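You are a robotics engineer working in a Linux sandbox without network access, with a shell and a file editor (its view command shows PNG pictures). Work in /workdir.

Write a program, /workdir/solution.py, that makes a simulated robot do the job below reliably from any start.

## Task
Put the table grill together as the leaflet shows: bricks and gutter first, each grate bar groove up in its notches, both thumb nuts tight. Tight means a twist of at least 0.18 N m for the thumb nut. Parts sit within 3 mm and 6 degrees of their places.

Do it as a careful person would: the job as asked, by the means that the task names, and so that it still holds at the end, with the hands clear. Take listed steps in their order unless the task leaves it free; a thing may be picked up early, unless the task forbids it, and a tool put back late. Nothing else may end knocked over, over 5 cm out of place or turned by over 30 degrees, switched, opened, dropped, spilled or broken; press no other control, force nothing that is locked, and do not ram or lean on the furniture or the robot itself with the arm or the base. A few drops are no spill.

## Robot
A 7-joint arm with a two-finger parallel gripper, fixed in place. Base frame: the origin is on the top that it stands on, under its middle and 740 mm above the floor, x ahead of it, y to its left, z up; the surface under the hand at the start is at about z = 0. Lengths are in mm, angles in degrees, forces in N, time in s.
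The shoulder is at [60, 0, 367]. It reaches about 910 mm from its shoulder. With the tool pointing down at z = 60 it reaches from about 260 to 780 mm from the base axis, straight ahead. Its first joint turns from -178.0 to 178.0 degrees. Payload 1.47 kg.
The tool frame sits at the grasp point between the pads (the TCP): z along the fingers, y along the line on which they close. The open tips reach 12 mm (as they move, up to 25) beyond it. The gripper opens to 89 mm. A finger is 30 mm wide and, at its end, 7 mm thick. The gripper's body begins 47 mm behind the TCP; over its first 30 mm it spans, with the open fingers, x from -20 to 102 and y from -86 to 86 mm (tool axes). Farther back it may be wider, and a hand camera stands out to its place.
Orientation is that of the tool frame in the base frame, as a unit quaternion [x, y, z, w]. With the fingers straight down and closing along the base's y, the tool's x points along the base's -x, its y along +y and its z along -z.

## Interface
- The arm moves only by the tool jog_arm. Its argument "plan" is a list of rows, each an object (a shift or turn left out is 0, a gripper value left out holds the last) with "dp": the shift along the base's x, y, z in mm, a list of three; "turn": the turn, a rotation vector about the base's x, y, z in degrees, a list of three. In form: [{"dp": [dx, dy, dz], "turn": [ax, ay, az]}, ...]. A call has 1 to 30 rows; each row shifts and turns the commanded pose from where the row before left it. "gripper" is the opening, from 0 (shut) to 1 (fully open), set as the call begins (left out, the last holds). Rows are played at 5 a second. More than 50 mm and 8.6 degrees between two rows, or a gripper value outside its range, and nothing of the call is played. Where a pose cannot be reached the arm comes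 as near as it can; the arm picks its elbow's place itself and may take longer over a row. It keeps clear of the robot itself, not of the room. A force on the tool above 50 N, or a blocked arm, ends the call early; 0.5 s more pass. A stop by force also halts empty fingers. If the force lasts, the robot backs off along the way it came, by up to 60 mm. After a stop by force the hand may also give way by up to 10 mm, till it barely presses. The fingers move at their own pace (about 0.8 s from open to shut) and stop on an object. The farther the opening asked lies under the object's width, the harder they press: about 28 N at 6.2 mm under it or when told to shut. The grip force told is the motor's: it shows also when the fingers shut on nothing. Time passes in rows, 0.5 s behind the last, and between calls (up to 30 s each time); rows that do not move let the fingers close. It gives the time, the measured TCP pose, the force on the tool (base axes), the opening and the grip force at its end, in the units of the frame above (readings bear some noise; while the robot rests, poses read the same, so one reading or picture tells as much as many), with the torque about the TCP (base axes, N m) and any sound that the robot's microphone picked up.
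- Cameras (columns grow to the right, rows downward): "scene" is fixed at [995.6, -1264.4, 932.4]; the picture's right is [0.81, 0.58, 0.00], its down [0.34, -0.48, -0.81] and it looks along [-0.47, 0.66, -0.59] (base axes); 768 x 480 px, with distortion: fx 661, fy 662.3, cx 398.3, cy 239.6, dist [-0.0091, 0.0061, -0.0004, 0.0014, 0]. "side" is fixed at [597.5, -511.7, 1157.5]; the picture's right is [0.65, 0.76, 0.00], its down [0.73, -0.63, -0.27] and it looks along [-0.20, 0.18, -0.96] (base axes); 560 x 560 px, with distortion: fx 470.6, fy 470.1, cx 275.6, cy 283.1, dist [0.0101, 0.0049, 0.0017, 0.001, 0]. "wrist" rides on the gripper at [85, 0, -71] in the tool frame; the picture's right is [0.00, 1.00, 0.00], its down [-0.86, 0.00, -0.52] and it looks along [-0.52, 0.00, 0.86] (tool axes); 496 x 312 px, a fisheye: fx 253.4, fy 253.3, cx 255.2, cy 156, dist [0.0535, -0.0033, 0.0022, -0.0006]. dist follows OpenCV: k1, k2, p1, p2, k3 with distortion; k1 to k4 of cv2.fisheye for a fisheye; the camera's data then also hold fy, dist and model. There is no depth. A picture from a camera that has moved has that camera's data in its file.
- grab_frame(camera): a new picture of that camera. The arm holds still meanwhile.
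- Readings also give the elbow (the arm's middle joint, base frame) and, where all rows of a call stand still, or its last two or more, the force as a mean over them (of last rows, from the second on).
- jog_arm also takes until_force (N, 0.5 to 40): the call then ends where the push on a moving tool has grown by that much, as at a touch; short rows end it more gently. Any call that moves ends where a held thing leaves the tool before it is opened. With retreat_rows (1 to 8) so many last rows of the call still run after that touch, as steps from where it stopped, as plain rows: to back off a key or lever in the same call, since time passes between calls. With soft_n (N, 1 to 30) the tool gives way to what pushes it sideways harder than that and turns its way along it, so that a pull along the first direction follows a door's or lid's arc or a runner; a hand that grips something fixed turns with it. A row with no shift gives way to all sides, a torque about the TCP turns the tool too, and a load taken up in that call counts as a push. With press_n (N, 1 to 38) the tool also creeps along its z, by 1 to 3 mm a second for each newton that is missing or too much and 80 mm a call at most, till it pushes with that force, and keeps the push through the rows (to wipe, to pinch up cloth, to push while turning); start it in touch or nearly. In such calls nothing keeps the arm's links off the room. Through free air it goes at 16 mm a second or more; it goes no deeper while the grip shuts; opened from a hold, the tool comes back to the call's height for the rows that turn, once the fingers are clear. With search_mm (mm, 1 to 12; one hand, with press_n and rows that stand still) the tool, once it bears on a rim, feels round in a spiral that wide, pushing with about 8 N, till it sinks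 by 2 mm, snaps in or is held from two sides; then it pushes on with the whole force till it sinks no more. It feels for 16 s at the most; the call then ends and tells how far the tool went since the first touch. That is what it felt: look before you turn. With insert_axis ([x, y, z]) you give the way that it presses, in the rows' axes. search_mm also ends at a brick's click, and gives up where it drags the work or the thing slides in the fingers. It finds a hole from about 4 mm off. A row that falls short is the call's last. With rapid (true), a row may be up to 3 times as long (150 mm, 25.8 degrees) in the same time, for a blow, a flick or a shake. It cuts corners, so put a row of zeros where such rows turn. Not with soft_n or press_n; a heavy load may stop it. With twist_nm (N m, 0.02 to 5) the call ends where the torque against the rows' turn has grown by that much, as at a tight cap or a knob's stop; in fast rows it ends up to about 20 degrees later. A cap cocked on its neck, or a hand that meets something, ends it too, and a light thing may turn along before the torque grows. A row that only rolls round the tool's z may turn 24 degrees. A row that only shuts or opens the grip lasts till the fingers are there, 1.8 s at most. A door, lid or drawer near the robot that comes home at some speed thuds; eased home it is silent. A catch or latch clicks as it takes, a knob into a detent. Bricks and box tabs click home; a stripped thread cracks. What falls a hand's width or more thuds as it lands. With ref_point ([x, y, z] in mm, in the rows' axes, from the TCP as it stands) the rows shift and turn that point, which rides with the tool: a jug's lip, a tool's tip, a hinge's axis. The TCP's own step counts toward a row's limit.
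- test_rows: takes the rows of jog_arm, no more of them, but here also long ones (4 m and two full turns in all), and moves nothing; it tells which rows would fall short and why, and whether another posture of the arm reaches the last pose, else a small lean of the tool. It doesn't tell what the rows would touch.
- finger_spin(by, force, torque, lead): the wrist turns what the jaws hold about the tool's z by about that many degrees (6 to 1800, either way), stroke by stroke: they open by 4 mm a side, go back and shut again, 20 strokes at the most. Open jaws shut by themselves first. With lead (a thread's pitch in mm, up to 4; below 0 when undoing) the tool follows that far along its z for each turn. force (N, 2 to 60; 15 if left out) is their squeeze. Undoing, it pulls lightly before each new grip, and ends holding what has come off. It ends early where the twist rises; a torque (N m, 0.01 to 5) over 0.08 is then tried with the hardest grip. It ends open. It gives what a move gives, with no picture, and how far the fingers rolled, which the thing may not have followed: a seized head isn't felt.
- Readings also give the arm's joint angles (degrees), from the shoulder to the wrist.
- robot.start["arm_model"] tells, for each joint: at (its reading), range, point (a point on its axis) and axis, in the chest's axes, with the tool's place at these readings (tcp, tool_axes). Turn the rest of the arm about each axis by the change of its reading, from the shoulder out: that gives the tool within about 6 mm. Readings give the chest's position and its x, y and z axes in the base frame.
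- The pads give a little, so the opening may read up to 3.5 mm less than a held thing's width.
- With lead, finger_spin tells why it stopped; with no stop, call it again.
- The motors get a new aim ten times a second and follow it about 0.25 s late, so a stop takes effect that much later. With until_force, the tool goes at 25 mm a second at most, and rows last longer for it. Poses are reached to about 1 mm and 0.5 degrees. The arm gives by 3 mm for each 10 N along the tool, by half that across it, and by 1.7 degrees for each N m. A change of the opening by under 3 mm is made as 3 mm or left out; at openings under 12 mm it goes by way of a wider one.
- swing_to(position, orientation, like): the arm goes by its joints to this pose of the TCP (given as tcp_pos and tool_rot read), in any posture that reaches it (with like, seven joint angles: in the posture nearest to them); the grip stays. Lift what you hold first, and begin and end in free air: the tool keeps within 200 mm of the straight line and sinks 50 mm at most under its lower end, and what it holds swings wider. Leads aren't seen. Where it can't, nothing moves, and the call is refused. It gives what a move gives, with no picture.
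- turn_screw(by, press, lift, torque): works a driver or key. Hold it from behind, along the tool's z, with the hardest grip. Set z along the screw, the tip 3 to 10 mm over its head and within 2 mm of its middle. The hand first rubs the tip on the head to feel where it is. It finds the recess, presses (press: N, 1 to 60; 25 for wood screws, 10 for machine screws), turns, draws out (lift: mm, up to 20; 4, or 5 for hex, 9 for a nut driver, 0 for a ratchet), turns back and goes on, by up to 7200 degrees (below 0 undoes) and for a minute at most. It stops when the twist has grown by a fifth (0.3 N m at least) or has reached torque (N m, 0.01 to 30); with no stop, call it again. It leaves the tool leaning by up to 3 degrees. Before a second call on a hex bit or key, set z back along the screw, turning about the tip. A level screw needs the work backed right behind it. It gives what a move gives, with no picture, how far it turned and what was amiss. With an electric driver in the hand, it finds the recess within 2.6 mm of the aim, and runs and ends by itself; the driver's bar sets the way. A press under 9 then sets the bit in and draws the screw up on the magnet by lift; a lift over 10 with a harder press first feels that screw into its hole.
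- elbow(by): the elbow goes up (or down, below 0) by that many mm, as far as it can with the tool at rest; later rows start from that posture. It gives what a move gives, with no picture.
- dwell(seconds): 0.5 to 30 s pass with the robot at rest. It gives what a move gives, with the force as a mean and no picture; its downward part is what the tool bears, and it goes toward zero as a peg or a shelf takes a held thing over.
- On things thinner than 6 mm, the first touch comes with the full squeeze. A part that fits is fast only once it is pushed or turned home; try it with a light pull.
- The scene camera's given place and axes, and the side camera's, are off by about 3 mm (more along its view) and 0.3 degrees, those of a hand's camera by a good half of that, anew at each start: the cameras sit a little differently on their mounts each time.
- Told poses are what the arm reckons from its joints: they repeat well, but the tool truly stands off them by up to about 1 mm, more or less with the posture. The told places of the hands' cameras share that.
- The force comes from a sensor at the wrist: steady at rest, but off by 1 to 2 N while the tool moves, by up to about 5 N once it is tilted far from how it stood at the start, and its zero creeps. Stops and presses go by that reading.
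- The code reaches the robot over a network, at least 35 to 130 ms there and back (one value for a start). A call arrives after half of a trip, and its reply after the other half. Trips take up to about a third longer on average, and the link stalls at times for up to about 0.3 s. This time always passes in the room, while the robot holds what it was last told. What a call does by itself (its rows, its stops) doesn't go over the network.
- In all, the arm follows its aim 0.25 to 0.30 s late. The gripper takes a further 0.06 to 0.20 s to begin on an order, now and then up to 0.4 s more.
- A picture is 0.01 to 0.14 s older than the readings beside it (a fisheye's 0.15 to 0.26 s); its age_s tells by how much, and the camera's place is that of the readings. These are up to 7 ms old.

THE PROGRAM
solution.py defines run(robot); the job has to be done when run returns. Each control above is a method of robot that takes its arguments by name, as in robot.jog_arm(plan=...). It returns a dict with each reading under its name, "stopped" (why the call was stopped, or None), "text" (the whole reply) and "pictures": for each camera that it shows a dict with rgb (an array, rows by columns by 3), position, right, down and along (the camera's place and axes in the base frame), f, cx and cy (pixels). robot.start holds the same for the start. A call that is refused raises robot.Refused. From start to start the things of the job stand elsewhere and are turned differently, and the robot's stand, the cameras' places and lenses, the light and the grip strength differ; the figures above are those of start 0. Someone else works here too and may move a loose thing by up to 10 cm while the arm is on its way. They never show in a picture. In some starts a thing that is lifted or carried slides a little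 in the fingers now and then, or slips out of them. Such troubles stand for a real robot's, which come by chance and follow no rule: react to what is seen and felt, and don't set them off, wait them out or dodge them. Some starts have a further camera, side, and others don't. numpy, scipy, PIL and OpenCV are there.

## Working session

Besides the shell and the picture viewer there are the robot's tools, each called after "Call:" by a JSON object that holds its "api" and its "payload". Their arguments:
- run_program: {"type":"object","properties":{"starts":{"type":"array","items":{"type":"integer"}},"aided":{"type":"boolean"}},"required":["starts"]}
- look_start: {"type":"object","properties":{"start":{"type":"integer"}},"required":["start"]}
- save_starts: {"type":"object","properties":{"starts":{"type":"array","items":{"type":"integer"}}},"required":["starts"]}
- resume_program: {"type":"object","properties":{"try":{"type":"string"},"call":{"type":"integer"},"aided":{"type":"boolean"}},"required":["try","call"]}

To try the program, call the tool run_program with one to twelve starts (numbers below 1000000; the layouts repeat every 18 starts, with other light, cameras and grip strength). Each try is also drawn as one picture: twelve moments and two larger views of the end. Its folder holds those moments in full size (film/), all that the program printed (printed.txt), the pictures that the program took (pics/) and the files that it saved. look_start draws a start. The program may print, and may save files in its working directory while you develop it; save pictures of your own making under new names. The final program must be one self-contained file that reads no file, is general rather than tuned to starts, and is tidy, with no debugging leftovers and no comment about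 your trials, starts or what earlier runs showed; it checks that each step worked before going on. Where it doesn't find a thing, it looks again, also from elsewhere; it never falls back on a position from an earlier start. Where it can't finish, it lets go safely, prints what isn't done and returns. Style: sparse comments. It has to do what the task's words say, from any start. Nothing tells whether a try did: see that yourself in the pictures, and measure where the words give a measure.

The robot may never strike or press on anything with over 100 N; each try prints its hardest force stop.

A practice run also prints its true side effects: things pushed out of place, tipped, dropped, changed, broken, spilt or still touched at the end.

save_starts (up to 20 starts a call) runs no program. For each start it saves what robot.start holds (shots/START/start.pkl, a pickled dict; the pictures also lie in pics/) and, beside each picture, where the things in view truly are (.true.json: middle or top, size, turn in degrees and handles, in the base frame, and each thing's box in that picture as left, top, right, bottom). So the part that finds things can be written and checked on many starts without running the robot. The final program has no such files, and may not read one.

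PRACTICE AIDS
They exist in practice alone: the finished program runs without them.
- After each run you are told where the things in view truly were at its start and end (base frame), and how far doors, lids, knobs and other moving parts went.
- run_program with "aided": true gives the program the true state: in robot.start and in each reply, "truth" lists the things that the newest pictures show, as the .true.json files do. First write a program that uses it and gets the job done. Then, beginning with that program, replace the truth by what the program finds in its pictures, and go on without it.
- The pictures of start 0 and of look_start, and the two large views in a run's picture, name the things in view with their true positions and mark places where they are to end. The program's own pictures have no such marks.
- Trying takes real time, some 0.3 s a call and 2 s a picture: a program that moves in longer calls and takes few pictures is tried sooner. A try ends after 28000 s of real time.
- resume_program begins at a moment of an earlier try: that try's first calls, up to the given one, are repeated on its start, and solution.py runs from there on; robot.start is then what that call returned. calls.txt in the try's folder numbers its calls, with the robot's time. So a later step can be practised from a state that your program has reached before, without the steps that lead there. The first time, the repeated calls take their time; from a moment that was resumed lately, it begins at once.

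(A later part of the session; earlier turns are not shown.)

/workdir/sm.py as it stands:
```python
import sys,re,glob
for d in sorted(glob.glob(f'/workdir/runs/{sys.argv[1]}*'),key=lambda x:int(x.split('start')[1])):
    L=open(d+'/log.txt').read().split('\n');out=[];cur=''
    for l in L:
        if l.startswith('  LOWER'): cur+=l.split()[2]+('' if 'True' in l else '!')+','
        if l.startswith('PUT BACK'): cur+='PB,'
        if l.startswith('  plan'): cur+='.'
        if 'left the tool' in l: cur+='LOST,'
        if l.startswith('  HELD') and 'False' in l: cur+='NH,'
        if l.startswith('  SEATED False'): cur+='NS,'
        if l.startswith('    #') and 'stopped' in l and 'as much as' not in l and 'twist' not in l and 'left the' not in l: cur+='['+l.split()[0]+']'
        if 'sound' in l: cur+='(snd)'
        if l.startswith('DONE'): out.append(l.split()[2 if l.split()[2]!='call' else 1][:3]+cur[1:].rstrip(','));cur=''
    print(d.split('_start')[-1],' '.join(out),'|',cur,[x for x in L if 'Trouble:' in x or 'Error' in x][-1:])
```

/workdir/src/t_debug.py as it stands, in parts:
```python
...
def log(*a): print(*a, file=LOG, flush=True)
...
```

Call:
{"api": "run_program", "payload": {"starts": [22,23,24,25,26,27,28,29], "aided": true}}

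```text
start 22: the program ran to its end; ended at 843 s after 537 calls; force stops 0; side effects: none; picture: runs/024_start22/film.png
truly, at the start (base frame, mm): grill firebox middle [314.0, -294.0, 58.0], turned 95.0 degrees; firebrick middle [532.0, -466.0, 11.0], turned 178.0 degrees; firebrick middle [505.0, -376.0, 11.0], turned 168.0 degrees; firebrick middle [499.0, -281.0, 11.0], turned 175.0 degrees; fat gutter middle [338.0, 99.0, 11.0], turned -179.0 degrees; notched rail middle [362.0, -65.0, 20.0], turned -176.0 degrees; notched rail middle [359.0, -21.0, 20.0], turned -176.0 degrees; wind shield middle [356.0, 25.0, 50.0], turned -176.0 degrees; grate bar middle [520.0, -638.0, 18.0], turned 169.0 degrees; grate bar middle [485.0, -632.0, 18.0], turned 169.0 degrees; grate bar middle [449.0, -625.0, 18.0], turned 169.0 degrees; grate bar middle [414.0, -618.0, 18.0], turned 169.0 degrees; grate bar middle [379.0, -612.0, 18.0], turned 169.0 degrees; grate bar middle [343.0, -605.0, 18.0], turned 169.0 degrees; grate bar middle [308.0, -598.0, 18.0], turned 169.0 degrees; grate bar middle [272.0, -592.0, 18.0], turned 169.0 degrees
truly, at the end (base frame, mm): grill firebox middle [314.0, -294.0, 58.0], turned 95.0 degrees; firebrick middle [294.0, -297.0, 40.0], turned -85.0 degrees; firebrick middle [287.0, -218.0, 40.0], turned -85.0 degrees; firebrick middle [301.0, -374.0, 40.0], turned 95.0 degrees; fat gutter middle [410.0, -287.0, 57.0], turned 95.0 degrees; notched rail middle [359.0, -290.0, 79.0], turned 95.0 degrees; notched rail middle [269.0, -299.0, 79.0], turned 95.0 degrees; wind shield middle [356.0, 25.0, 50.0], turned -176.0 degrees; grate bar middle [520.0, -638.0, 18.0], turned 169.0 degrees; grate bar middle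 [322.0, -399.0, 90.0], turned 95.0 degrees; grate bar middle [320.0, -369.0, 90.0], turned 95.0 degrees; grate bar middle [318.0, -340.0, 90.0], turned 95.0 degrees; grate bar middle [315.0, -310.0, 90.0], turned 95.0 degrees; grate bar middle [313.0, -280.0, 90.0], turned 95.0 degrees; grate bar middle [311.0, -250.0, 90.0], turned 95.0 degrees; grate bar middle [312.0, -219.0, 93.0], turned -85.0 degrees
 raise Lost("a part slipped out of the fingers")
<run_path>.Lost: a part slipped out of the fingers

start 23: the program ran to its end; ended at 1371 s after 676 calls; force stops 0; side effects: none; picture: runs/024_start23/film.png
truly, at the start (base frame, mm): grill firebox middle [310.0, -313.0, 58.0], turned 85.0 degrees; firebrick middle [537.0, -467.0, 11.0], turned 169.0 degrees; firebrick middle [492.0, -375.0, 11.0], turned -177.0 degrees; firebrick middle [536.0, -303.0, 11.0], turned 178.0 degrees; fat gutter middle [302.0, 105.0, 11.0], turned -173.0 degrees; notched rail middle [311.0, -62.0, 20.0], turned -174.0 degrees; notched rail middle [306.0, -17.0, 20.0], turned -174.0 degrees; wind shield middle [301.0, 28.0, 50.0], turned -174.0 degrees; grate bar middle [474.0, -645.0, 18.0], turned 176.0 degrees; grate bar middle [438.0, -643.0, 18.0], turned 176.0 degrees; grate bar middle [402.0, -640.0, 18.0], turned 176.0 degrees; grate bar middle [366.0, -638.0, 18.0], turned 176.0 degrees; grate bar middle [330.0, -636.0, 18.0], turned 176.0 degrees; grate bar middle [294.0, -633.0, 18.0], turned 176.0 degrees; grate bar middle [258.0, -631.0, 18.0], turned 176.0 degrees; grate bar middle [222.0, -629.0, 18.0], turned 176.0 degrees
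truly, at the end (base frame, mm): grill firebox middle [310.0, -313.0, 58.0], turned 85.0 degrees; firebrick middle [290.0, -312.0, 40.0], turned -95.0 degrees; firebrick middle [282.0, -389.0, 40.0], turned -95.0 degrees; firebrick middle [297.0, -234.0, 40.0], turned -95.0 degrees; fat gutter middle [405.0, -322.0, 57.0], turned 85.0 degrees; notched rail middle [354.0, -317.0, 79.0], turned 85.0 degrees; notched rail middle [265.0, -309.0, 79.0], turned 85.0 degrees; wind shield middle [203.0, -304.0, 109.0], turned 85.0 degrees; grate bar middle [299.0, -418.0, 90.0], turned 85.0 degrees; grate bar middle [320.0, -209.0, 90.0], turned -95.0 degrees; grate bar middle [303.0, -388.0, 90.0], turned 85.0 degrees; grate bar middle [306.0, -358.0, 90.0], turned 85.0 degrees; grate bar middle [308.0, -329.0, 90.0], turned 85.0 degrees; grate bar middle [311.0, -298.0, 90.0], turned -95.0 degrees; grate bar middle [313.0, -269.0, 90.0], turned 85.0 degrees; grate bar middle [317.0, -238.0, 90.0], turned -95.0 degrees

start 24: the program ran to its end; ended at 284 s after 184 calls; force stops 0; side effects: none; picture: runs/024_start24/film.png
truly, at the start (base frame, mm): grill firebox middle [262.0, -315.0, 58.0], turned 88.0 degrees; firebrick middle [463.0, -481.0, 11.0], turned -175.0 degrees; firebrick middle [472.0, -376.0, 11.0], turned 164.0 degrees; firebrick middle [438.0, -289.0, 11.0], turned 179.0 degrees; fat gutter middle [266.0, 88.0, 11.0], turned -174.0 degrees; notched rail middle [294.0, -68.0, 20.0], turned 179.0 degrees; notched rail middle [295.0, -23.0, 20.0], turned 179.0 degrees; wind shield middle [295.0, 22.0, 50.0], turned 179.0 degrees; grate bar middle [453.0, -628.0, 18.0], turned -179.0 degrees; grate bar middle [417.0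, -628.0, 18.0], turned -179.0 degrees; grate bar middle [381.0, -629.0, 18.0], turned -179.0 degrees; grate bar middle [345.0, -629.0, 18.0], turned -179.0 degrees; grate bar middle [309.0, -630.0, 18.0], turned -179.0 degrees; grate bar middle [273.0, -630.0, 18.0], turned -179.0 degrees; grate bar middle [237.0, -631.0, 18.0], turned -179.0 degrees; grate bar middle [201.0, -631.0, 18.0], turned -179.0 degrees
truly, at the end (base frame, mm): grill firebox middle [262.0, -315.0, 58.0], turned 88.0 degrees; firebrick middle [241.0, -315.0, 40.0], turned -92.0 degrees; firebrick middle [376.0, -376.0, 11.0], turned 164.0 degrees; firebrick middle [239.0, -394.0, 40.0], turned 88.0 degrees; fat gutter middle [266.0, 88.0, 11.0], turned -174.0 degrees; notched rail middle [294.0, -68.0, 20.0], turned 179.0 degrees; notched rail middle [295.0, -23.0, 20.0], turned 179.0 degrees; wind shield middle [295.0, 22.0, 50.0], turned 179.0 degrees; grate bar middle [453.0, -628.0, 18.0], turned -179.0 degrees; grate bar middle [417.0, -628.0, 18.0], turned -179.0 degrees; grate bar middle [381.0, -629.0, 18.0], turned -179.0 degrees; grate bar middle [345.0, -629.0, 18.0], turned -179.0 degrees; grate bar middle [309.0, -630.0, 18.0], turned -179.0 degrees; grate bar middle [273.0, -630.0, 18.0], turned -179.0 degrees; grate bar middle [237.0, -631.0, 18.0], turned -179.0 degrees; grate bar middle [201.0, -631.0, 18.0], turned -179.0 degrees
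 approach
    raise Trouble(f"no {kind.name} was found")
<run_path>.Trouble: no firebrick was found

start 25: the program ran to its end; ended at 1447 s after 688 calls; force stops 0; side effects: none; picture: runs/024_start25/film.png
truly, at the start (base frame, mm): grill firebox middle [289.0, -312.0, 58.0], turned 91.0 degrees; firebrick middle [473.0, -453.0, 11.0], turned -178.0 degrees; firebrick middle [475.0, -374.0, 11.0], turned -179.0 degrees; firebrick middle [490.0, -293.0, 11.0], turned 169.0 degrees; fat gutter middle [346.0, 82.0, 11.0], turned -180.0 degrees; notched rail middle [302.0, -90.0, 20.0], turned -176.0 degrees; notched rail middle [299.0, -45.0, 20.0], turned -176.0 degrees; wind shield middle [296.0, 0.0, 50.0], turned -176.0 degrees; grate bar middle [484.0, -639.0, 18.0], turned 180.0 degrees; grate bar middle [448.0, -639.0, 18.0], turned 180.0 degrees; grate bar middle [412.0, -639.0, 18.0], turned 180.0 degrees; grate bar middle [376.0, -639.0, 18.0], turned 180.0 degrees; grate bar middle [340.0, -638.0, 18.0], turned 180.0 degrees; grate bar middle [304.0, -638.0, 18.0], turned 180.0 degrees; grate bar middle [268.0, -638.0, 18.0], turned 180.0 degrees; grate bar middle [232.0, -637.0, 18.0], turned 180.0 degrees
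truly, at the end (base frame, mm): grill firebox middle [289.0, -312.0, 58.0], turned 91.0 degrees; firebrick middle [269.0, -313.0, 40.0], turned -89.0 degrees; firebrick middle [270.0, -391.0, 40.0], turned 91.0 degrees; firebrick middle [268.0, -233.0, 40.0], turned -89.0 degrees; fat gutter middle [386.0, -310.0, 57.0], turned -89.0 degrees; notched rail middle [334.0, -311.0, 79.0], turned 91.0 degrees; notched rail middle [244.0, -313.0, 79.0], turned 91.0 degrees; wind shield middle [182.0, -314.0, 109.0], turned 91.0 degrees; grate bar middle [287.0, -207.0, 90.0], turned 91.0 degrees; grate bar middle [290.0, -417.0, 90.0], turned 91.0 degrees; grate bar middle [290.0, -387.0, 90.0], turned 91.0 degrees; grate bar middle [290.0, -357.0, 90.0], turned 91.0 degrees; grate bar middle [289.0, -327.0, 90.0], turned 91.0 degrees; grate bar middle [288.0, -298.0, 90.0], turned 91.0 degrees; grate bar middle [288.0, -237.0, 90.0], turned -89.0 degrees; grate bar middle [289.0, -267.0, 90.0], turned -89.0 degrees

start 26: the program ran to its end; ended at 1130 s after 522 calls; force stops 0; side effects: none; picture: runs/024_start26/film.png
truly, at the start (base frame, mm): grill firebox middle [257.0, -318.0, 58.0], turned 87.0 degrees; firebrick middle [444.0, -474.0, 11.0], turned 164.0 degrees; firebrick middle [439.0, -379.0, 11.0], turned 172.0 degrees; firebrick middle [436.0, -287.0, 11.0], turned -174.0 degrees; fat gutter middle [336.0, 101.0, 11.0], turned 180.0 degrees; notched rail middle [311.0, -68.0, 20.0], turned -178.0 degrees; notched rail middle [310.0, -23.0, 20.0], turned -178.0 degrees; wind shield middle [309.0, 23.0, 50.0], turned -178.0 degrees; grate bar middle [444.0, -635.0, 18.0], turned 177.0 degrees; grate bar middle [408.0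, -633.0, 18.0], turned 177.0 degrees; grate bar middle [372.0, -631.0, 18.0], turned 177.0 degrees; grate bar middle [336.0, -629.0, 18.0], turned 177.0 degrees; grate bar middle [300.0, -627.0, 18.0], turned 177.0 degrees; grate bar middle [264.0, -626.0, 18.0], turned 177.0 degrees; grate bar middle [228.0, -624.0, 18.0], turned 177.0 degrees; grate bar middle [192.0, -622.0, 18.0], turned 177.0 degrees
truly, at the end (base frame, mm): grill firebox middle [256.0, -317.0, 58.0], turned 87.0 degrees; firebrick middle [236.0, -317.0, 40.0], turned -93.0 degrees; firebrick middle [232.0, -395.0, 40.0], turned -93.0 degrees; firebrick middle [239.0, -238.0, 40.0], turned 87.0 degrees; fat gutter middle [352.0, -323.0, 57.0], turned 87.0 degrees; notched rail middle [301.0, -319.0, 79.0], turned 87.0 degrees; notched rail middle [211.0, -315.0, 79.0], turned 87.0 degrees; wind shield middle [149.0, -313.0, 109.0], turned 87.0 degrees; grate bar middle [250.0, -422.0, 90.0], turned 87.0 degrees; grate bar middle [252.0, -392.0, 90.0], turned 87.0 degrees; grate bar middle [254.0, -362.0, 90.0], turned 87.0 degrees; grate bar middle [255.0, -332.0, 90.0], turned 87.0 degrees; grate bar middle [256.0, -302.0, 90.0], turned 87.0 degrees; grate bar middle [259.0, -273.0, 90.0], turned -93.0 degrees; grate bar middle [260.0, -243.0, 90.0], turned -93.0 degrees; grate bar middle [262.0, -213.0, 90.0], turned -93.0 degrees

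start 27: the program ran to its end; ended at 1195 s after 551 calls; force stops 0; side effects: none; picture: runs/024_start27/film.png
truly, at the start (base frame, mm): grill firebox middle [267.0, -287.0, 58.0], turned 89.0 degrees; firebrick middle [469.0, -464.0, 11.0], turned -176.0 degrees; firebrick middle [440.0, -389.0, 11.0], turned 178.0 degrees; firebrick middle [477.0, -295.0, 11.0], turned 164.0 degrees; fat gutter middle [297.0, 107.0, 11.0], turned 178.0 degrees; notched rail middle [310.0, -57.0, 20.0], turned -177.0 degrees; notched rail middle [308.0, -12.0, 20.0], turned -177.0 degrees; wind shield middle [306.0, 33.0, 50.0], turned -177.0 degrees; grate bar middle [434.0, -624.0, 18.0], turned 176.0 degrees; grate bar middle [399.0, -622.0, 18.0], turned 176.0 degrees; grate bar middle [363.0, -620.0, 18.0], turned 176.0 degrees; grate bar middle [327.0, -617.0, 18.0], turned 176.0 degrees; grate bar middle [291.0, -615.0, 18.0], turned 176.0 degrees; grate bar middle [255.0, -613.0, 18.0], turned 176.0 degrees; grate bar middle [219.0, -611.0, 18.0], turned 176.0 degrees; grate bar middle [183.0, -608.0, 18.0], turned 176.0 degrees
truly, at the end (base frame, mm): grill firebox middle [267.0, -287.0, 58.0], turned 89.0 degrees; firebrick middle [246.0, -287.0, 40.0], turned -90.0 degrees; firebrick middle [245.0, -365.0, 40.0], turned -91.0 degrees; firebrick middle [246.0, -208.0, 40.0], turned -90.0 degrees; fat gutter middle [362.0, -289.0, 57.0], turned 90.0 degrees; notched rail middle [311.0, -287.0, 79.0], turned 90.0 degrees; notched rail middle [221.0, -287.0, 79.0], turned 89.0 degrees; wind shield middle [160.0, -287.0, 109.0], turned 90.0 degrees; grate bar middle [264.0, -392.0, 90.0], turned 90.0 degrees; grate bar middle [266.0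, -362.0, 90.0], turned 90.0 degrees; grate bar middle [265.0, -332.0, 90.0], turned 89.0 degrees; grate bar middle [265.0, -302.0, 90.0], turned 90.0 degrees; grate bar middle [266.0, -272.0, 90.0], turned 90.0 degrees; grate bar middle [267.0, -242.0, 90.0], turned -91.0 degrees; grate bar middle [267.0, -212.0, 90.0], turned -90.0 degrees; grate bar middle [268.0, -182.0, 90.0], turned -91.0 degrees

start 28: the program ran to its end; ended at 317 s after 197 calls; force stops 0; side effects: none; picture: runs/024_start28/film.png
truly, at the start (base frame, mm): grill firebox middle [330.0, -293.0, 58.0], turned 89.0 degrees; firebrick middle [514.0, -478.0, 11.0], turned -158.0 degrees; firebrick middle [511.0, -388.0, 11.0], turned 172.0 degrees; firebrick middle [524.0, -301.0, 11.0], turned -170.0 degrees; fat gutter middle [349.0, 110.0, 11.0], turned 177.0 degrees; notched rail middle [303.0, -59.0, 20.0], turned 175.0 degrees; notched rail middle [307.0, -14.0, 20.0], turned 175.0 degrees; wind shield middle [311.0, 31.0, 50.0], turned 175.0 degrees; grate bar middle [446.0, -637.0, 18.0], turned 174.0 degrees; grate bar middle [410.0, -633.0, 18.0], turned 174.0 degrees; grate bar middle [374.0, -630.0, 18.0], turned 174.0 degrees; grate bar middle [338.0, -626.0, 18.0], turned 174.0 degrees; grate bar middle [303.0, -622.0, 18.0], turned 174.0 degrees; grate bar middle [267.0, -619.0, 18.0], turned 174.0 degrees; grate bar middle [231.0, -615.0, 18.0], turned 174.0 degrees; grate bar middle [195.0, -612.0, 18.0], turned 174.0 degrees
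truly, at the end (base frame, mm): grill firebox middle [321.0, -299.0, 58.0], turned 85.0 degrees; firebrick middle [300.0, -298.0, 40.0], turned -95.0 degrees; firebrick middle [455.0, -410.0, 37.0], turned 157.0 degrees; firebrick middle [293.0, -375.0, 40.0], turned 85.0 degrees; fat gutter middle [349.0, 110.0, 11.0], turned 177.0 degrees; notched rail middle [303.0, -59.0, 20.0], turned 175.0 degrees; notched rail middle [307.0, -14.0, 20.0], turned 175.0 degrees; wind shield middle [311.0, 31.0, 50.0], turned 175.0 degrees; grate bar middle [446.0, -637.0, 18.0], turned 174.0 degrees; grate bar middle [410.0, -633.0, 18.0], turned 174.0 degrees; grate bar middle [374.0, -630.0, 18.0], turned 174.0 degrees; grate bar middle [338.0, -626.0, 18.0], turned 174.0 degrees; grate bar middle [303.0, -622.0, 18.0], turned 174.0 degrees; grate bar middle [267.0, -619.0, 18.0], turned 174.0 degrees; grate bar middle [231.0, -615.0, 18.0], turned 174.0 degrees; grate bar middle [195.0, -612.0, 18.0], turned 174.0 degrees
aise Trouble("the firebox is not where it was")
<run_path>.Trouble: the firebox is not where it was

start 29: the program ran to its end; ended at 1185 s after 544 calls; force stops 0; side effects: none; picture: runs/024_start29/film.png
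truly, at the start (base frame, mm): grill firebox middle [248.0, -364.0, 58.0], turned 87.0 degrees; firebrick middle [455.0, -505.0, 11.0], turned -178.0 degrees; firebrick middle [432.0, -425.0, 11.0], turned -171.0 degrees; firebrick middle [470.0, -341.0, 11.0], turned 175.0 degrees; fat gutter middle [346.0, 50.0, 11.0], turned 175.0 degrees; notched rail middle [271.0, -118.0, 20.0], turned -174.0 degrees; notched rail middle [267.0, -74.0, 20.0], turned -174.0 degrees; wind shield middle [262.0, -28.0, 50.0], turned -174.0 degrees; grate bar middle [407.0, -667.0, 18.0], turned -180.0 degrees; grate bar middle [371.0, -667.0, 18.0], turned -180.0 degrees; grate bar middle [335.0, -668.0, 18.0], turned -180.0 degrees; grate bar middle [299.0, -668.0, 18.0], turned -180.0 degrees; grate bar middle [263.0, -668.0, 18.0], turned -180.0 degrees; grate bar middle [227.0, -668.0, 18.0], turned -180.0 degrees; grate bar middle [191.0, -669.0, 18.0], turned -180.0 degrees; grate bar middle [155.0, -669.0, 18.0], turned -180.0 degrees
truly, at the end (base frame, mm): grill firebox middle [248.0, -364.0, 58.0], turned 87.0 degrees; firebrick middle [227.0, -363.0, 40.0], turned -93.0 degrees; firebrick middle [222.0, -441.0, 40.0], turned -93.0 degrees; firebrick middle [232.0, -285.0, 40.0], turned -93.0 degrees; fat gutter middle [343.0, -370.0, 57.0], turned 87.0 degrees; notched rail middle [292.0, -366.0, 79.0], turned 87.0 degrees; notched rail middle [202.0, -361.0, 79.0], turned 87.0 degrees; wind shield middle [141.0, -359.0, 109.0], turned 87.0 degrees; grate bar middle [241.0, -469.0, 90.0], turned 87.0 degrees; grate bar middle [243.0, -439.0, 90.0], turned 87.0 degrees; grate bar middle [245.0, -408.0, 90.0], turned 87.0 degrees; grate bar middle [247.0, -379.0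, 90.0], turned 87.0 degrees; grate bar middle [248.0, -349.0, 90.0], turned 87.0 degrees; grate bar middle [250.0, -319.0, 90.0], turned -93.0 degrees; grate bar middle [252.0, -289.0, 90.0], turned -93.0 degrees; grate bar middle [253.0, -259.0, 92.0], turned -93.0 degrees
```

```bash
cd /workdir && python sm.py 024; for s in 23 25 26 27 29; do echo == $s; grep -E "TEXT|finger_spin" runs/024_start$s/log.txt | cut -c1-260; done
```

```text
22 fir1 firLOST,..1 fir.1 gut29!,1,PB,.1 raiLOST,.5 rai3 bar1 bar1 bar1 bar1 bar1 bar1 | .20!,LOST, []
23 fir1 fir1 firLOST,..1 gut9 rai1 raiNH,.LOST,.22 barLOST,.2 bar3 bar1 bar1 bar.1 bar1 bar.1 bar.1 shi1 hanLOST,..1 han1 nut1 nut.1 |  []
24 fir1 firNH,..1 | ..NH,.NH,.NH,. ['<run_path>.Trouble: no firebrick was found']
25 fir1 fir1 fir1 gut2 rai1 raiNH,.7 bar1 bar.1,PB,.1,PB,.1,PB,..1 bar1 bar1 bar1 bar.1 bar.1 bar.....1 shiNH,.1 han1 han1 nut1 nut1 |  []
26 fir1 fir1 fir1 gut1 rai1 rai4 bar1 bar.1 bar1 bar1 bar3 bar2 bar1 bar.2 shi1 han1 han1 nutNH,.1 nut.2 |  []
27 fir1 fir1 fir1 gut7 rai7 rai6 bar1 bar1 barNH,.1 bar4 bar1 bar1 bar2 barNH,.1 shi9 han1 han1 nut1 nut1 |  []
28 fir1 firNH,..1 | ..NH,.20!,PB, ['<run_path>.Trouble: the firebox is not where it was']
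29 fir1 fir1 fir1 gut1 rai1 rai2 bar1 bar1 bar1 bar1 bar1 bar1 bar1 barLOST,..12 shi6 hanNH,..1 han.1 nut3 nut1 |  []
== 23
    TEXT None
    #640 t=1070.9 finger_spin 0 {'by': 900, 'torque': 0.26, 'lead': 1} p=[274.8, -474.7, 132.2] w=39.4/0.0 F=[-0.2, -0.7, 0.5] M=[0.11, -0.04, -0.01]  fingers rolled=900.0 strokes=6
    TEXT None
    #641 t=1132.6 finger_spin 0 {'by': 900, 'torque': 0.26, 'lead': 1} p=[275.6, -475.9, 129.0] w=38.2/0.1 F=[-0.2, -0.9, 0.6] M=[0.14, -0.05, -0.01]  fingers rolled=900.0 strokes=7
    TEXT the twist at the wrist rose to the torque asked for
    #642 t=1169.0 finger_spin 0 {'by': 900, 'torque': 0.26, 'lead': 1} p=[275.5, -474.9, 128.5] w=38.2/0.0 F=[-0.3, -0.7, 0.7] M=[0.11, -0.07, -0.01] the twist at the wrist rose to the torque asked for fingers rolled=350.0 strokes=5
    TEXT None
    #669 t=1267.8 finger_spin 0 {'by': 900, 'torque': 0.26, 'lead': 1} p=[304.3, -150.2, 133.5] w=41.0/0.1 F=[0.2, -0.9, 0.7] M=[0.12, 0.02, 0.0]  fingers rolled=900.0 strokes=7
    TEXT None
    #670 t=1329.0 finger_spin 0 {'by': 900, 'torque': 0.26, 'lead': 1} p=[304.1, -149.2, 131.7] w=40.6/0.0 F=[0.2, -1.0, 0.8] M=[0.15, 0.02, 0.0]  fingers rolled=900.0 strokes=7
    TEXT the twist at the wrist rose to the torque asked for
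    #671 t=1366.0 finger_spin 0 {'by': 900, 'torque': 0.26, 'lead': 1} p=[304.3, -149.8, 129.9] w=40.6/0.1 F=[0.1, -0.6, 1.1] M=[0.09, -0.01, 0.0] the twist at the wrist rose to the torque asked for fingers rolled=346.0 strokes=5
== 25
    TEXT None
    #656 t=1148.3 finger_spin 0 {'by': 900, 'torque': 0.26, 'lead': 1} p=[271.6, -475.1, 134.5] w=38.4/0.1 F=[1.2, -0.9, -0.3] M=[0.14, 0.17, 0.0]  fingers rolled=900.0 strokes=6
    TEXT None
    #657 t=1209.0 finger_spin 0 {'by': 900, 'torque': 0.26, 'lead': 1} p=[270.5, -475.7, 132.6] w=38.4/0.1 F=[1.2, -0.7, -0.3] M=[0.12, 0.17, -0.01]  fingers rolled=900.0 strokes=6
    TEXT the twist at the wrist rose to the torque asked for
    #658 t=1244.9 finger_spin 0 {'by': 900, 'torque': 0.26, 'lead': 1} p=[270.6, -475.5, 132.4] w=38.4/0.0 F=[1.0, -0.9, -0.6] M=[0.14, 0.14, 0.0] the twist at the wrist rose to the torque asked for fingers rolled=377.0 strokes=4
    TEXT None
    #681 t=1341.6 finger_spin 0 {'by': 900, 'torque': 0.26, 'lead': 1} p=[266.6, -149.6, 131.8] w=41.2/0.1 F=[0.8, -0.6, -0.5] M=[0.11, 0.13, -0.01]  fingers rolled=900.0 strokes=7
    TEXT None
    #682 t=1403.3 finger_spin 0 {'by': 900, 'torque': 0.26, 'lead': 1} p=[266.9, -149.8, 129.8] w=40.8/0.1 F=[0.8, -0.4, -0.2] M=[0.08, 0.12, -0.01]  fingers rolled=900.0 strokes=7
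    TEXT the twist at the wrist rose to the torque asked for
    #683 t=1441.8 finger_spin 0 {'by': 900, 'torque': 0.26, 'lead': 1} p=[267.0, -149.9, 128.6] w=40.4/0.1 F=[0.5, -0.5, -0.5] M=[0.07, 0.08, -0.01] the twist at the wrist rose to the torque asked for fingers rolled=402.0 strokes=5
== 26
    TEXT None
    #478 t=834.7 finger_spin 0 {'by': 900, 'torque': 0.26, 'lead': 1} p=[227.3, -478.9, 134.6] w=40.3/0.1 F=[-0.1, 0.2, 0.2] M=[-0.01, 0.01, 0.0]  fingers rolled=900.0 strokes=6
    TEXT None
    #479 t=895.1 finger_spin 0 {'by': 900, 'torque': 0.26, 'lead': 1} p=[228.2, -478.8, 132.0] w=38.4/0.1 F=[-0.2, 0.3, 0.1] M=[-0.05, 0.0, 0.0]  fingers rolled=900.0 strokes=6
    TEXT the twist at the wrist rose to the torque asked for
    #480 t=931.1 finger_spin 0 {'by': 900, 'torque': 0.26, 'lead': 1} p=[227.8, -478.9, 130.9] w=38.4/0.1 F=[-0.2, 0.4, 0.1] M=[-0.06, -0.01, 0.01] the twist at the wrist rose to the torque asked for fingers rolled=352.0 strokes=4
    TEXT None
    #515 t=1029.2 finger_spin 0 {'by': 900, 'torque': 0.26, 'lead': 1} p=[242.5, -153.7, 133.3] w=40.3/0.0 F=[-0.1, 0.7, -0.1] M=[-0.11, -0.01, 0.01]  fingers rolled=900.0 strokes=6
    TEXT None
    #516 t=1089.1 finger_spin 0 {'by': 900, 'torque': 0.26, 'lead': 1} p=[244.0, -153.3, 131.0] w=38.4/0.1 F=[-0.1, 0.2, -0.2] M=[-0.02, 0.0, 0.01]  fingers rolled=900.0 strokes=6
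    TEXT the twist at the wrist rose to the torque asked for
    #517 t=1125.0 finger_spin 0 {'by': 900, 'torque': 0.26, 'lead': 1} p=[243.0, -153.1, 129.4] w=38.4/0.0 F=[-0.3, 0.4, 0.2] M=[-0.05, -0.03, 0.01] the twist at the wrist rose to the torque asked for fingers rolled=353.0 strokes=4
== 27
    TEXT None
    #519 t=894.5 finger_spin 0 {'by': 900, 'torque': 0.26, 'lead': 1} p=[244.6, -449.1, 129.9] w=38.0/0.0 F=[-0.1, 0.3, 0.1] M=[-0.06, -0.01, 0.02]  fingers rolled=900.0 strokes=6
    TEXT None
    #520 t=956.6 finger_spin 0 {'by': 900, 'torque': 0.26, 'lead': 1} p=[244.6, -448.3, 125.9] w=38.0/0.1 F=[0.2, 0.2, 0.1] M=[-0.03, 0.03, 0.03]  fingers rolled=900.0 strokes=6
    TEXT the twist at the wrist rose to the torque asked for
    #521 t=993.0 finger_spin 0 {'by': 900, 'torque': 0.26, 'lead': 1} p=[244.4, -448.5, 124.9] w=38.0/0.0 F=[-0.2, 0.1, -0.5] M=[0.0, -0.02, 0.02] the twist at the wrist rose to the torque asked for fingers rolled=343.0 strokes=4
    TEXT None
    #544 t=1087.7 finger_spin 0 {'by': 900, 'torque': 0.26, 'lead': 1} p=[247.0, -123.6, 132.3] w=38.4/0.1 F=[0.2, 0.2, -0.3] M=[-0.03, 0.02, 0.03]  fingers rolled=900.0 strokes=7
    TEXT None
    #545 t=1149.7 finger_spin 0 {'by': 900, 'torque': 0.26, 'lead': 1} p=[247.1, -123.9, 127.8] w=38.0/0.0 F=[0.2, 0.6, -0.3] M=[-0.1, 0.03, 0.01]  fingers rolled=900.0 strokes=7
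    TEXT the twist at the wrist rose to the torque asked for
    #546 t=1189.7 finger_spin 0 {'by': 900, 'torque': 0.26, 'lead': 1} p=[246.7, -123.4, 126.0] w=38.0/0.1 F=[-0.2, 0.4, 0.0] M=[-0.06, -0.02, 0.02] the twist at the wrist rose to the torque asked for fingers rolled=480.0 strokes=5
== 29
    TEXT None
    #512 t=887.4 finger_spin 0 {'by': 900, 'torque': 0.26, 'lead': 1} p=[218.3, -525.8, 133.7] w=39.3/0.1 F=[-0.8, 0.3, -0.4] M=[-0.07, -0.09, -0.02]  fingers rolled=900.0 strokes=6
    TEXT None
    #513 t=948.2 finger_spin 0 {'by': 900, 'torque': 0.26, 'lead': 1} p=[219.0, -525.5, 132.3] w=38.5/0.0 F=[-0.6, 0.0, -0.6] M=[-0.04, -0.07, -0.02]  fingers rolled=900.0 strokes=6
    TEXT the twist at the wrist rose to the torque asked for
    #514 t=984.6 finger_spin 0 {'by': 900, 'torque': 0.26, 'lead': 1} p=[218.0, -525.5, 131.5] w=38.5/0.0 F=[-0.7, 0.2, -0.6] M=[-0.05, -0.08, -0.02] the twist at the wrist rose to the torque asked for fingers rolled=375.0 strokes=4
    TEXT None
    #537 t=1080.4 finger_spin 0 {'by': 900, 'torque': 0.26, 'lead': 1} p=[236.8, -200.1, 133.2] w=40.8/0.0 F=[-0.9, 0.3, -0.1] M=[-0.08, -0.11, -0.03]  fingers rolled=900.0 strokes=7
    TEXT None
    #538 t=1143.9 finger_spin 0 {'by': 900, 'torque': 0.26, 'lead': 1} p=[236.4, -199.9, 129.4] w=40.8/0.1 F=[-1.3, 0.3, -0.2] M=[-0.07, -0.17, -0.03]  fingers rolled=900.0 strokes=7
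    TEXT the twist at the wrist rose to the torque asked for
    #539 t=1180.4 finger_spin 0 {'by': 900, 'torque': 0.26, 'lead': 1} p=[236.7, -199.7, 128.5] w=40.3/0.0 F=[-1.2, 0.5, 0.0] M=[-0.1, -0.15, -0.02] the twist at the wrist rose to the torque asked for fingers rolled=375.0 strokes=5
```

```bash
cd /workdir && cat > lg.py <<'EOF'
import sys,re
d,a,b=sys.argv[1],int(sys.argv[2]),int(sys.argv[3]);mode=sys.argv[4] if len(sys.argv)>4 else ''
import glob
n=0
for l in open(glob.glob(f'/workdir/runs/{d}')[0]+'/log.txt'):
    l=l.rstrip()
    m=re.match(r'    #(\d+)',l)
    if m: n=int(m.group(1))
    if a<=n<=b:
        if m:
            if 'q' in mode and 'stopped' not in l and 'sound' not in l: continue
            if 'q' in mode and 'as much as' in l and 't' not in mode: continue
            l=re.sub(r' t=\S+','',l).replace('jog_arm','j').replace("'",'').replace(', ',' ').replace('until_force','uf')[3:170]
        if l.startswith('  LOOK'): l=l.split('aim')[0]
        if l.startswith('  refine'): l=l.replace('change','')
        print(re.sub(r' +',' ',l))
EOF
python lg.py 024_start24 55 184 q | cut -c1-150 | head -90
```

```text
 LOOK 59 
 search firebrick [1.87]
 refine firebrick share 0.97 [-0.71 0.18 -0. 0. -0. 0.05] at [ 471.9 -376.14 0. ] 164.09
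 HELD False
 plan firebrick grip 1 take psi 164 give psi 89
 LOOK 69 
 search firebrick []
 search firebrick [1.82 1. ]
 refine firebrick share 0.88 [ 0.58 -0.94 0. 0. 0. 0.04] at [ 437.34 -289.19 0. ] 179.13
 refine firebrick share 0.96 [-0.02 0.4 0. -0. 0. 0.2 ] at [ 375.81 -376.53 0. ] 164.29
 plan firebrick grip 1 take psi 179 give psi 89
 LOOK 73 
 search firebrick [1.85]
 refine firebrick share 0.98 [-0.16 0.14 -0. 0. -0. -0. ] at [ 437.49 -289.34 0. ] 179.13
 LOOK 78 
 TRUE in hand firebrick [-0.65 -0.24 26.3 ] yaw -0 tilt 0
 refine firebrick share 0.94 [-1.28 -0.29 0.2 0.02 0.03 0.1 ] at [ 438.83 -289.05 -0.2 ] 179.09
 INHAND firebrick 0.94 grasp
 HELD True
 LOOK 83 
 TRUE in hand firebrick [-0.06 0.06 26.6 ] yaw -0 tilt 0
 refine firebrick share 0.96 [-0.12 0.23 -0.75 -0.02 0.05 -0.09] at [ 239.85 -394.5 155.85] 88.37
 INHAND firebrick 0.96 lifted
 refine box share 0.72 [ 0.07 -0.2 0. -0. 0. 0.06] at [ 241.65 -314.79 0.04] 88.58
 box off [ 0.07 -0.2 0.06]
 TRY uvz [-0.37 0.08 0.26] rot [-0.09 -0.03 -0.21] F [ 0. -0. -1.4] M [-0.01 -0. -0. ]
 LOWER True 1
 LOOK 91 
 refine firebrick share 0.95 [ 0.42 0. 0.51 -0. 0.1 -0.06] at [ 239.4 -393.79 30.1 ] 88.45
 SEATED True
DONE firebrick call 91 real 170
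 plan firebrick grip 1 take psi -1 give psi -91
 LOOK 95 
 search firebrick []
 search firebrick [1.39]
 refine firebrick share 0.25 [ 1.49 -0.96 0. -0. 0. 0.38] at [ 381.77 -378.04 0. ] -15.53
 LOOK 98 
 search firebrick [1.55]
 refine firebrick share 0.93 [-0.88 0.56 0. -0. 0. -0.55] at [ 375.29 -376.08 0. ] -15.55
 plan firebrick grip 1 take psi -16 give psi -91
 LOOK 102 
 search firebrick [1.75]
 refine firebrick share 0.97 [-1.61 -0.42 0. 0. 0. -0.02] at [ 375.63 -376.05 0. ] -15.57
 HELD False
 plan firebrick grip 1 take psi -16 give psi -91
 LOOK 111 
 search firebrick [1.74]
 refine firebrick share 0.97 [-0.23 0.18 0. 0. 0. 0.02] at [ 375.45 -375.82 0. ] -15.55
 HELD False
 plan firebrick grip 1 take psi -16 give psi -91
 LOOK 120 
 search firebrick [1.71]
 refine firebrick share 0.97 [-1.92 -0.83 0. 0. 0. -0.06] at [ 375.38 -376.1 0. ] -15.62
 HELD False
 plan firebrick grip 1 take psi -16 give psi -91
 LOOK 129 
 search firebrick [1.73]
 refine firebrick share 0.98 [-1.66 -0.29 0. 0. 0. 0.17] at [ 375.71 -375.93 0. ] -15.45
 search firebrick [1.73]
 refine firebrick share 0.98 [-1.66 -0.29 0. 0. 0. 0.17] at [ 375.71 -375.93 0. ] -15.45
 LOOK 132 
 search firebrick [1.56]
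 refine firebrick share 0.96 [-1.01 0.51 0. -0. 0. -0.47] at [ 375.16 -376.1 0. ] -15.47
 LOOK 135 
 search firebrick []
 LOOK 138 
 search firebrick [0.96 0.92]
 refine firebrick share 0.24 [ 0.27 2.87 0. 0. -0. -0.09] at [584.46 91.99 0. ] -3.84
 LOOK 141 
 search firebrick []
 LOOK 144 
 search firebrick []
 LOOK 147 
 search firebrick [1.78 1.02]
 refine firebrick share 0.88 [ 0.55 0.96 0. -0. 0. -0.46] at [ 375.92 -376.07 0. ] -15.46
 refine firebrick share 0.00 [0. 0. 0. 0. 0. 0.] at [ 227.14 -298.85 0. ] -3.75
 LOOK 150 
 search firebrick [1.2]
 refine firebrick share 0.38 [-0.27 0.47 0. 0. -0. -0.04] at [ 381.86 -378.33 0. ] -15.04
 LOOK 153 
 search firebrick []
 LOOK 156 
 search firebrick []
 LOOK 159 
 search firebrick [1.52]
 refine firebrick share 0.88 [-1.01 0.61 0. -0. 0. -0.45] at [ 375.18 -376. 0. ] -15.45
 LOOK 162 
 search firebrick []
 LOOK 165 
 search firebrick [0.94 0.94]
```

View /workdir/runs/024_start24/film.png

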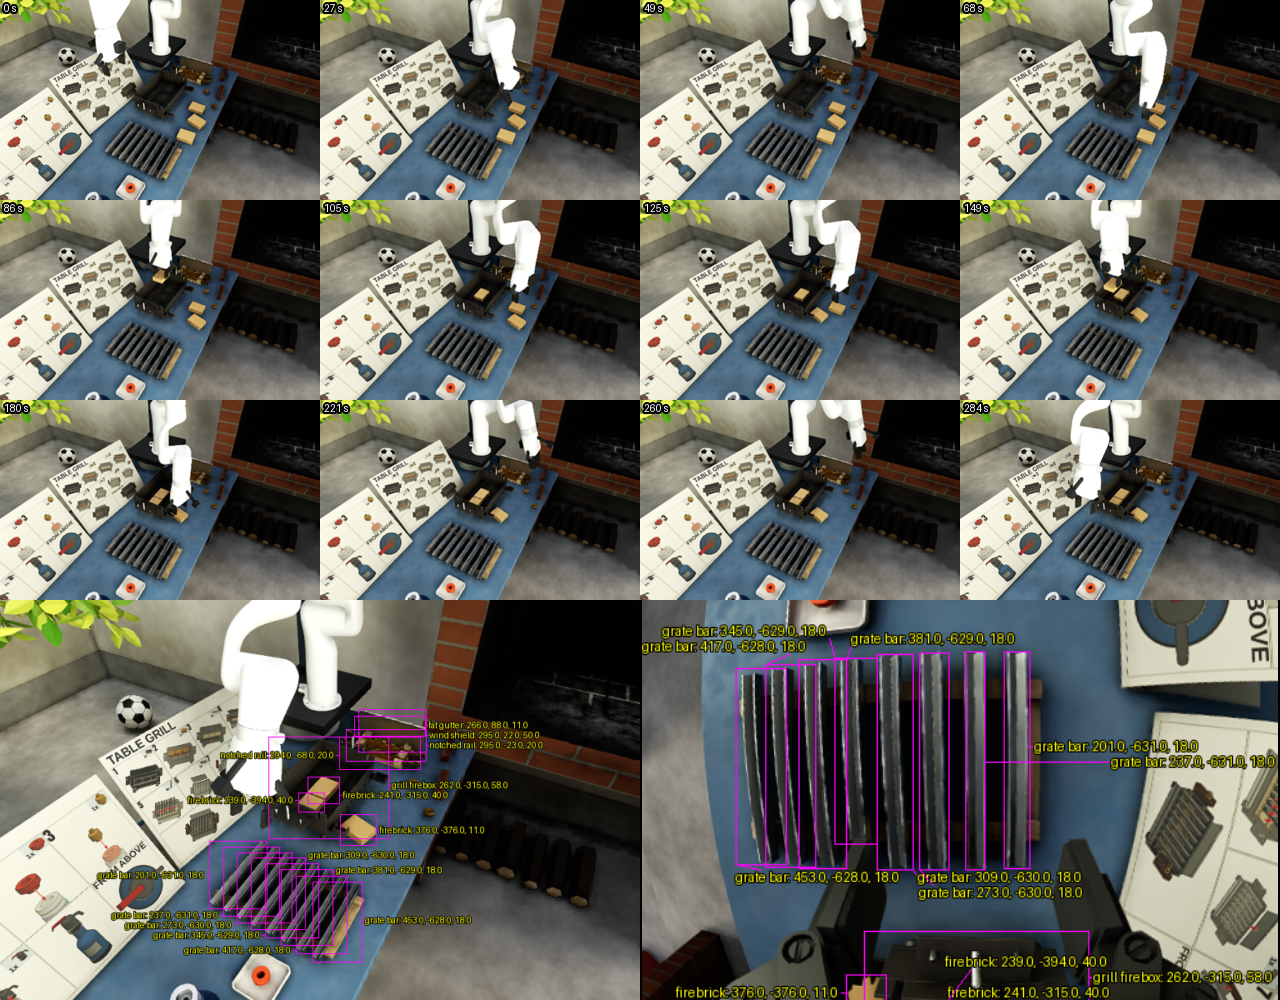

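```bash
cd /workdir && python lg.py 024_start24 60 68 | cut -c1-170 ; python lg.py 024_start24 103 108 | cut -c1-170; echo ======; python lg.py 024_start28 88 125 | grep -v TRY | cut -c1-170 | head -70
```

```text
 #60 j 26 {uf: 8} p=[471.0 -375.9 66.9] w=66.4/0.1 F=[-0.1 -0.1 0.4] M=[0.03 -0.01 0.03]
 #61 j 10 {uf: 5} p=[471.0 -376.3 36.8] w=66.4/0.1 F=[0.0 0.0 0.2] M=[0.0 0.0 0.01]
 #62 j 3 {gripper: 0.0} p=[471.0 -376.2 36.8] w=0.0/20.0 F=[0.1 -0.1 0.2] M=[0.01 0.01 0.01]
 #63 j 3 {gripper: 0.7477477477477479} p=[471.0 -376.2 36.8] w=66.4/0.0 F=[0.0 0.0 0.3] M=[0.01 -0.01 0.01]
 #64 j 1 {} p=[471.5 -375.6 67.2] w=66.4/0.0 F=[-0.1 0.0 0.3] M=[0.01 0.0 0.01]
 #65 j 5 {} p=[471.0 -375.8 191.0] w=66.4/0.1 F=[-0.1 0.1 0.1] M=[-0.01 -0.01 0.0]
 HELD False
 plan firebrick grip 1 take psi 164 give psi 89
 #66 j 3 {gripper: 0.7432432432432433} p=[471.1 -376.1 192.1] w=66.4/0.0 F=[-0.1 0.1 0.3] M=[-0.01 -0.01 0.0]
 #67 swing_to 0 {} p=[472.1 -375.6 191.8] w=66.4/0.1 F=[0.0 0.0 0.5] M=[0.0 0.0 0.01]
 #68 j 2 {} p=[472.0 -375.7 191.8] w=66.4/0.1 F=[0.0 -0.1 0.5] M=[0.02 0.0 0.02]
 LOOK 69 
 search firebrick []
 search firebrick [1.82 1. ]
 refine firebrick share 0.88 [ 0.58 -0.94 0. 0. 0. 0.04] at [ 437.34 -289.19 0. ] 179.13
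 refine firebrick share 0.96 [-0.02 0.4 0. -0. 0. 0.2 ] at [ 375.81 -376.53 0. ] 164.29
 plan firebrick grip 1 take psi 179 give psi 89
 #103 j 26 {uf: 8} p=[375.0 -376.1 68.3] w=65.5/0.0 F=[-1.7 2.1 4.4] M=[-0.17 0.06 -0.07]
 #104 j 10 {uf: 5} p=[374.9 -376.0 67.8] w=65.5/0.1 F=[-1.0 1.4 2.5] M=[-0.07 0.03 -0.05] stopped in row 3: the force on the tool changed by as much as was aske
 #105 j 3 {gripper: 0.7376126126126127} p=[374.9 -376.3 68.0] w=65.5/0.1 F=[-1.0 1.7 2.0] M=[-0.07 0.03 -0.05]
 #106 j 1 {} p=[374.9 -376.3 68.0] w=65.5/0.1 F=[-1.2 1.6 2.1] M=[-0.06 0.0 -0.05]
 #107 j 5 {} p=[375.3 -376.2 192.7] w=65.5/0.1 F=[0.1 0.0 0.3] M=[0.0 0.0 0.0]
 HELD False
 plan firebrick grip 1 take psi -16 give psi -91
 #108 j 3 {gripper: 0.7432432432432433} p=[375.3 -376.1 192.2] w=65.5/0.0 F=[0.0 0.1 0.3] M=[-0.01 0.0 0.0]
======
 #88 j 3 {} p=[523.3 -300.1 60.7] w=54.0/27.6 F=[-0.3 -0.3 -2.0] M=[0.03 -0.05 0.0]
 #89 j 5 {} p=[523.2 -299.3 191.4] w=54.0/27.1 F=[-0.4 0.1 -1.9] M=[-0.02 -0.06 0.01]
 HELD True
 #90 swing_to 0 {} p=[308.6 -370.0 192.4] w=54.0/28.2 F=[-0.3 -0.3 -2.0] M=[0.03 -0.05 0.0]
 #91 j 2 {} p=[308.7 -370.1 192.4] w=54.0/27.6 F=[-0.2 -0.1 -1.9] M=[0.02 -0.04 0.0]
 LOOK 92 
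 TRUE in hand firebrick [-0.91 -0.68 25.4 ] yaw -0 tilt 0
 refine firebrick share 0.94 [-0.44 0.13 -0.15 -0.01 -0.1 -0.03] at [ 309.15 -372.18 154.78] 88.99
 INHAND firebrick 0.94 lifted
 refine box share 0.80 [ 0.18 -0.32 -0. 0. -0. -0.03] at [ 310.25 -291.85 0.03] 89.22
 box off [ 0.18 -0.32 -0.03]
 #93 j 4 {} p=[308.4 -368.4 91.9] w=54.0/28.3 F=[-0.2 -0.2 -1.3] M=[0.02 -0.03 0.0]
 #94 j 7 {uf: 2} p=[308.9 -369.0 76.2] w=54.0/27.8 F=[-0.3 0.0 -1.9] M=[0.0 -0.04 0.0]
 #95 j 14 {uf: 1.5} p=[308.8 -368.6 66.0] w=54.0/27.6 F=[-0.3 0.0 -1.9] M=[-0.01 -0.04 -0.01] stopped in row 14: the force on the tool changed by as much as was ask
 LOWER True 1
 #96 j 3 {gripper: 0.6869369369369369} p=[308.9 -368.6 66.1] w=61.5/0.0 F=[-0.1 0.1 -0.1] M=[-0.02 -0.03 -0.01]
 #97 j 3 {} p=[308.2 -368.0 90.9] w=61.5/0.0 F=[-0.1 -0.2 -0.3] M=[0.03 -0.02 -0.01]
 #98 j 4 {} p=[308.2 -369.0 192.4] w=61.5/0.1 F=[-0.6 -0.1 -0.6] M=[0.01 -0.1 0.0]
 #99 j 2 {} p=[308.7 -369.2 192.3] w=61.5/0.0 F=[-0.4 0.0 -0.4] M=[-0.01 -0.06 -0.01]
 LOOK 100 
 refine firebrick share 0.95 [ 1.25 -0.11 -0.31 -0.01 -0.03 -0.05] at [ 309.03 -370.16 29.25] 89.20
 SEATED True
DONE firebrick call 100 real 183
 plan firebrick grip 1 take psi -169 give psi -91
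 #101 j 3 {gripper: 0.7432432432432433} p=[308.6 -369.2 192.2] w=66.5/0.1 F=[-0.1 -0.1 -0.5] M=[0.0 -0.03 -0.01]
 #102 swing_to 0 {} p=[523.5 -299.9 190.9] w=66.5/0.0 F=[-0.6 0.1 0.0] M=[-0.02 -0.1 0.0]
 #103 j 2 {} p=[523.5 -300.0 191.1] w=66.5/0.1 F=[-0.5 0.1 0.0] M=[-0.02 -0.07 0.0]
 LOOK 104 
 search firebrick []
 search firebrick [1.18]
 refine firebrick share 0.94 [ 0.98 0.93 -0. 0. -0. 0.82] at [ 452.59 -398.45 -0. ] 161.32
 plan firebrick grip 1 take psi 161 give psi -91
 #105 j 3 {gripper: 0.7432432432432433} p=[523.5 -300.0 191.0] w=66.5/0.0 F=[-0.5 0.0 -0.1] M=[0.0 -0.08 -0.01]
 #106 swing_to 0 {} p=[452.3 -398.3 191.9] w=66.5/0.0 F=[-0.1 -0.2 0.2] M=[0.01 -0.02 0.01]
 #107 j 2 {} p=[452.2 -398.3 191.9] w=66.5/0.0 F=[0.0 -0.2 -0.3] M=[0.02 0.0 0.0]
 LOOK 108 
 search firebrick [1.49]
 refine firebrick share 0.96 [-0.93 0.87 -0. -0. -0. -0.2 ] at [ 453.19 -397.57 -0. ] 161.12
 #109 j 26 {uf: 8} p=[453.0 -398.5 66.8] w=66.5/0.1 F=[-0.4 -0.2 -0.4] M=[0.02 -0.07 0.0]
 #110 j 10 {uf: 5} p=[452.9 -398.5 36.4] w=66.5/0.0 F=[-0.2 0.3 0.0] M=[-0.05 -0.04 0.01]
 #111 j 3 {gripper: 0.0} p=[452.5 -398.5 36.5] w=54.0/28.1 F=[-0.6 -0.1 -0.2] M=[0.04 -0.04 0.01]
 #112 j 2 {} p=[452.8 -398.3 36.5] w=54.0/27.8 F=[-0.7 -0.4 -0.1] M=[0.05 -0.07 0.0]
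 LOOK 113 
 TRUE in hand firebrick [ 0.48 -0.91 25.5 ] yaw 0 tilt 0
 refine firebrick share 0.15 [-0.06 0.15 0.05 -0. 0.03 -0.07] at [ 453.15 -398.28 -0.05] 161.07
 INHAND firebrick 0.15 grasp
 #114 j 3 {gripper: 0.7488738738738739} p=[452.8 -398.3 36.4] w=66.5/0.0 F=[-0.2 -0.3 -0.4] M=[0.04 -0.03 0.01]
 #115 j 1 {} p=[452.5 -397.9 65.9] w=66.5/0.1 F=[-0.5 0.1 -0.4] M=[-0.02 -0.07 0.0]
 #116 j 5 {} p=[453.0 -398.5 192.5] w=66.5/0.1 F=[-0.2 0.1 0.1] M=[-0.01 -0.04 0.01]
 HELD False
 plan firebrick grip 1 take psi 161 give psi -91
 #117 j 3 {gripper: 0.7432432432432433} p=[453.1 -398.2 191.9] w=66.5/0.1 F=[-0.3 -0.1 -0.1] M=[0.0 -0.04 0.0]
 #118 swing_to 0 {} p=[453.1 -397.1 191.7] w=66.5/0.2 F=[-0.3 0.0 -0.1] M=[-0.01 -0.04 0.0]
 #119 j 2 {} p=[453.2 -397.1 191.7] w=66.5/0.0 F=[-0.3 0.2 -0.2] M=[-0.03 -0.04 0.0]
 LOOK 120 
 search firebrick [1.47]
 refine firebrick share 0.90 [ 0.16 0.98 -0. -0. -0. 0.21] at [ 452.72 -398.44 -0. ] 161.33
 #121 j 26 {uf: 8} p=[453.1 -397.4 67.2] w=66.5/0.1 F=[0.1 -0.1 -0.1] M=[0.01 0.01 0.0]
 #122 j 10 {uf: 5} p=[452.9 -397.1 36.8] w=66.5/0.1 F=[-0.3 -0.2 -0.1] M=[0.02 -0.05 0.0]
 #123 j 3 {gripper: 0.0} p=[452.7 -397.5 37.2] w=54.0/28.0 F=[0.3 -0.3 -0.2] M=[-0.01 -0.04 0.01]
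 #124 j 2 {} p=[452.7 -397.6 37.2] w=54.0/27.7 F=[-0.3 0.4 0.4] M=[-0.01 0.07 -0.02]
 LOOK 125 
 TRUE in hand firebrick [ 0.23 -1.5 26.2 ] yaw -0 tilt 0
 refine firebrick share 0.22 [ 0.57 0.08 0.31 0. 0.05 -0.02] at [ 452.44 -397.51 -0.31] 161.49
 INHAND firebrick 0.22 grasp
```

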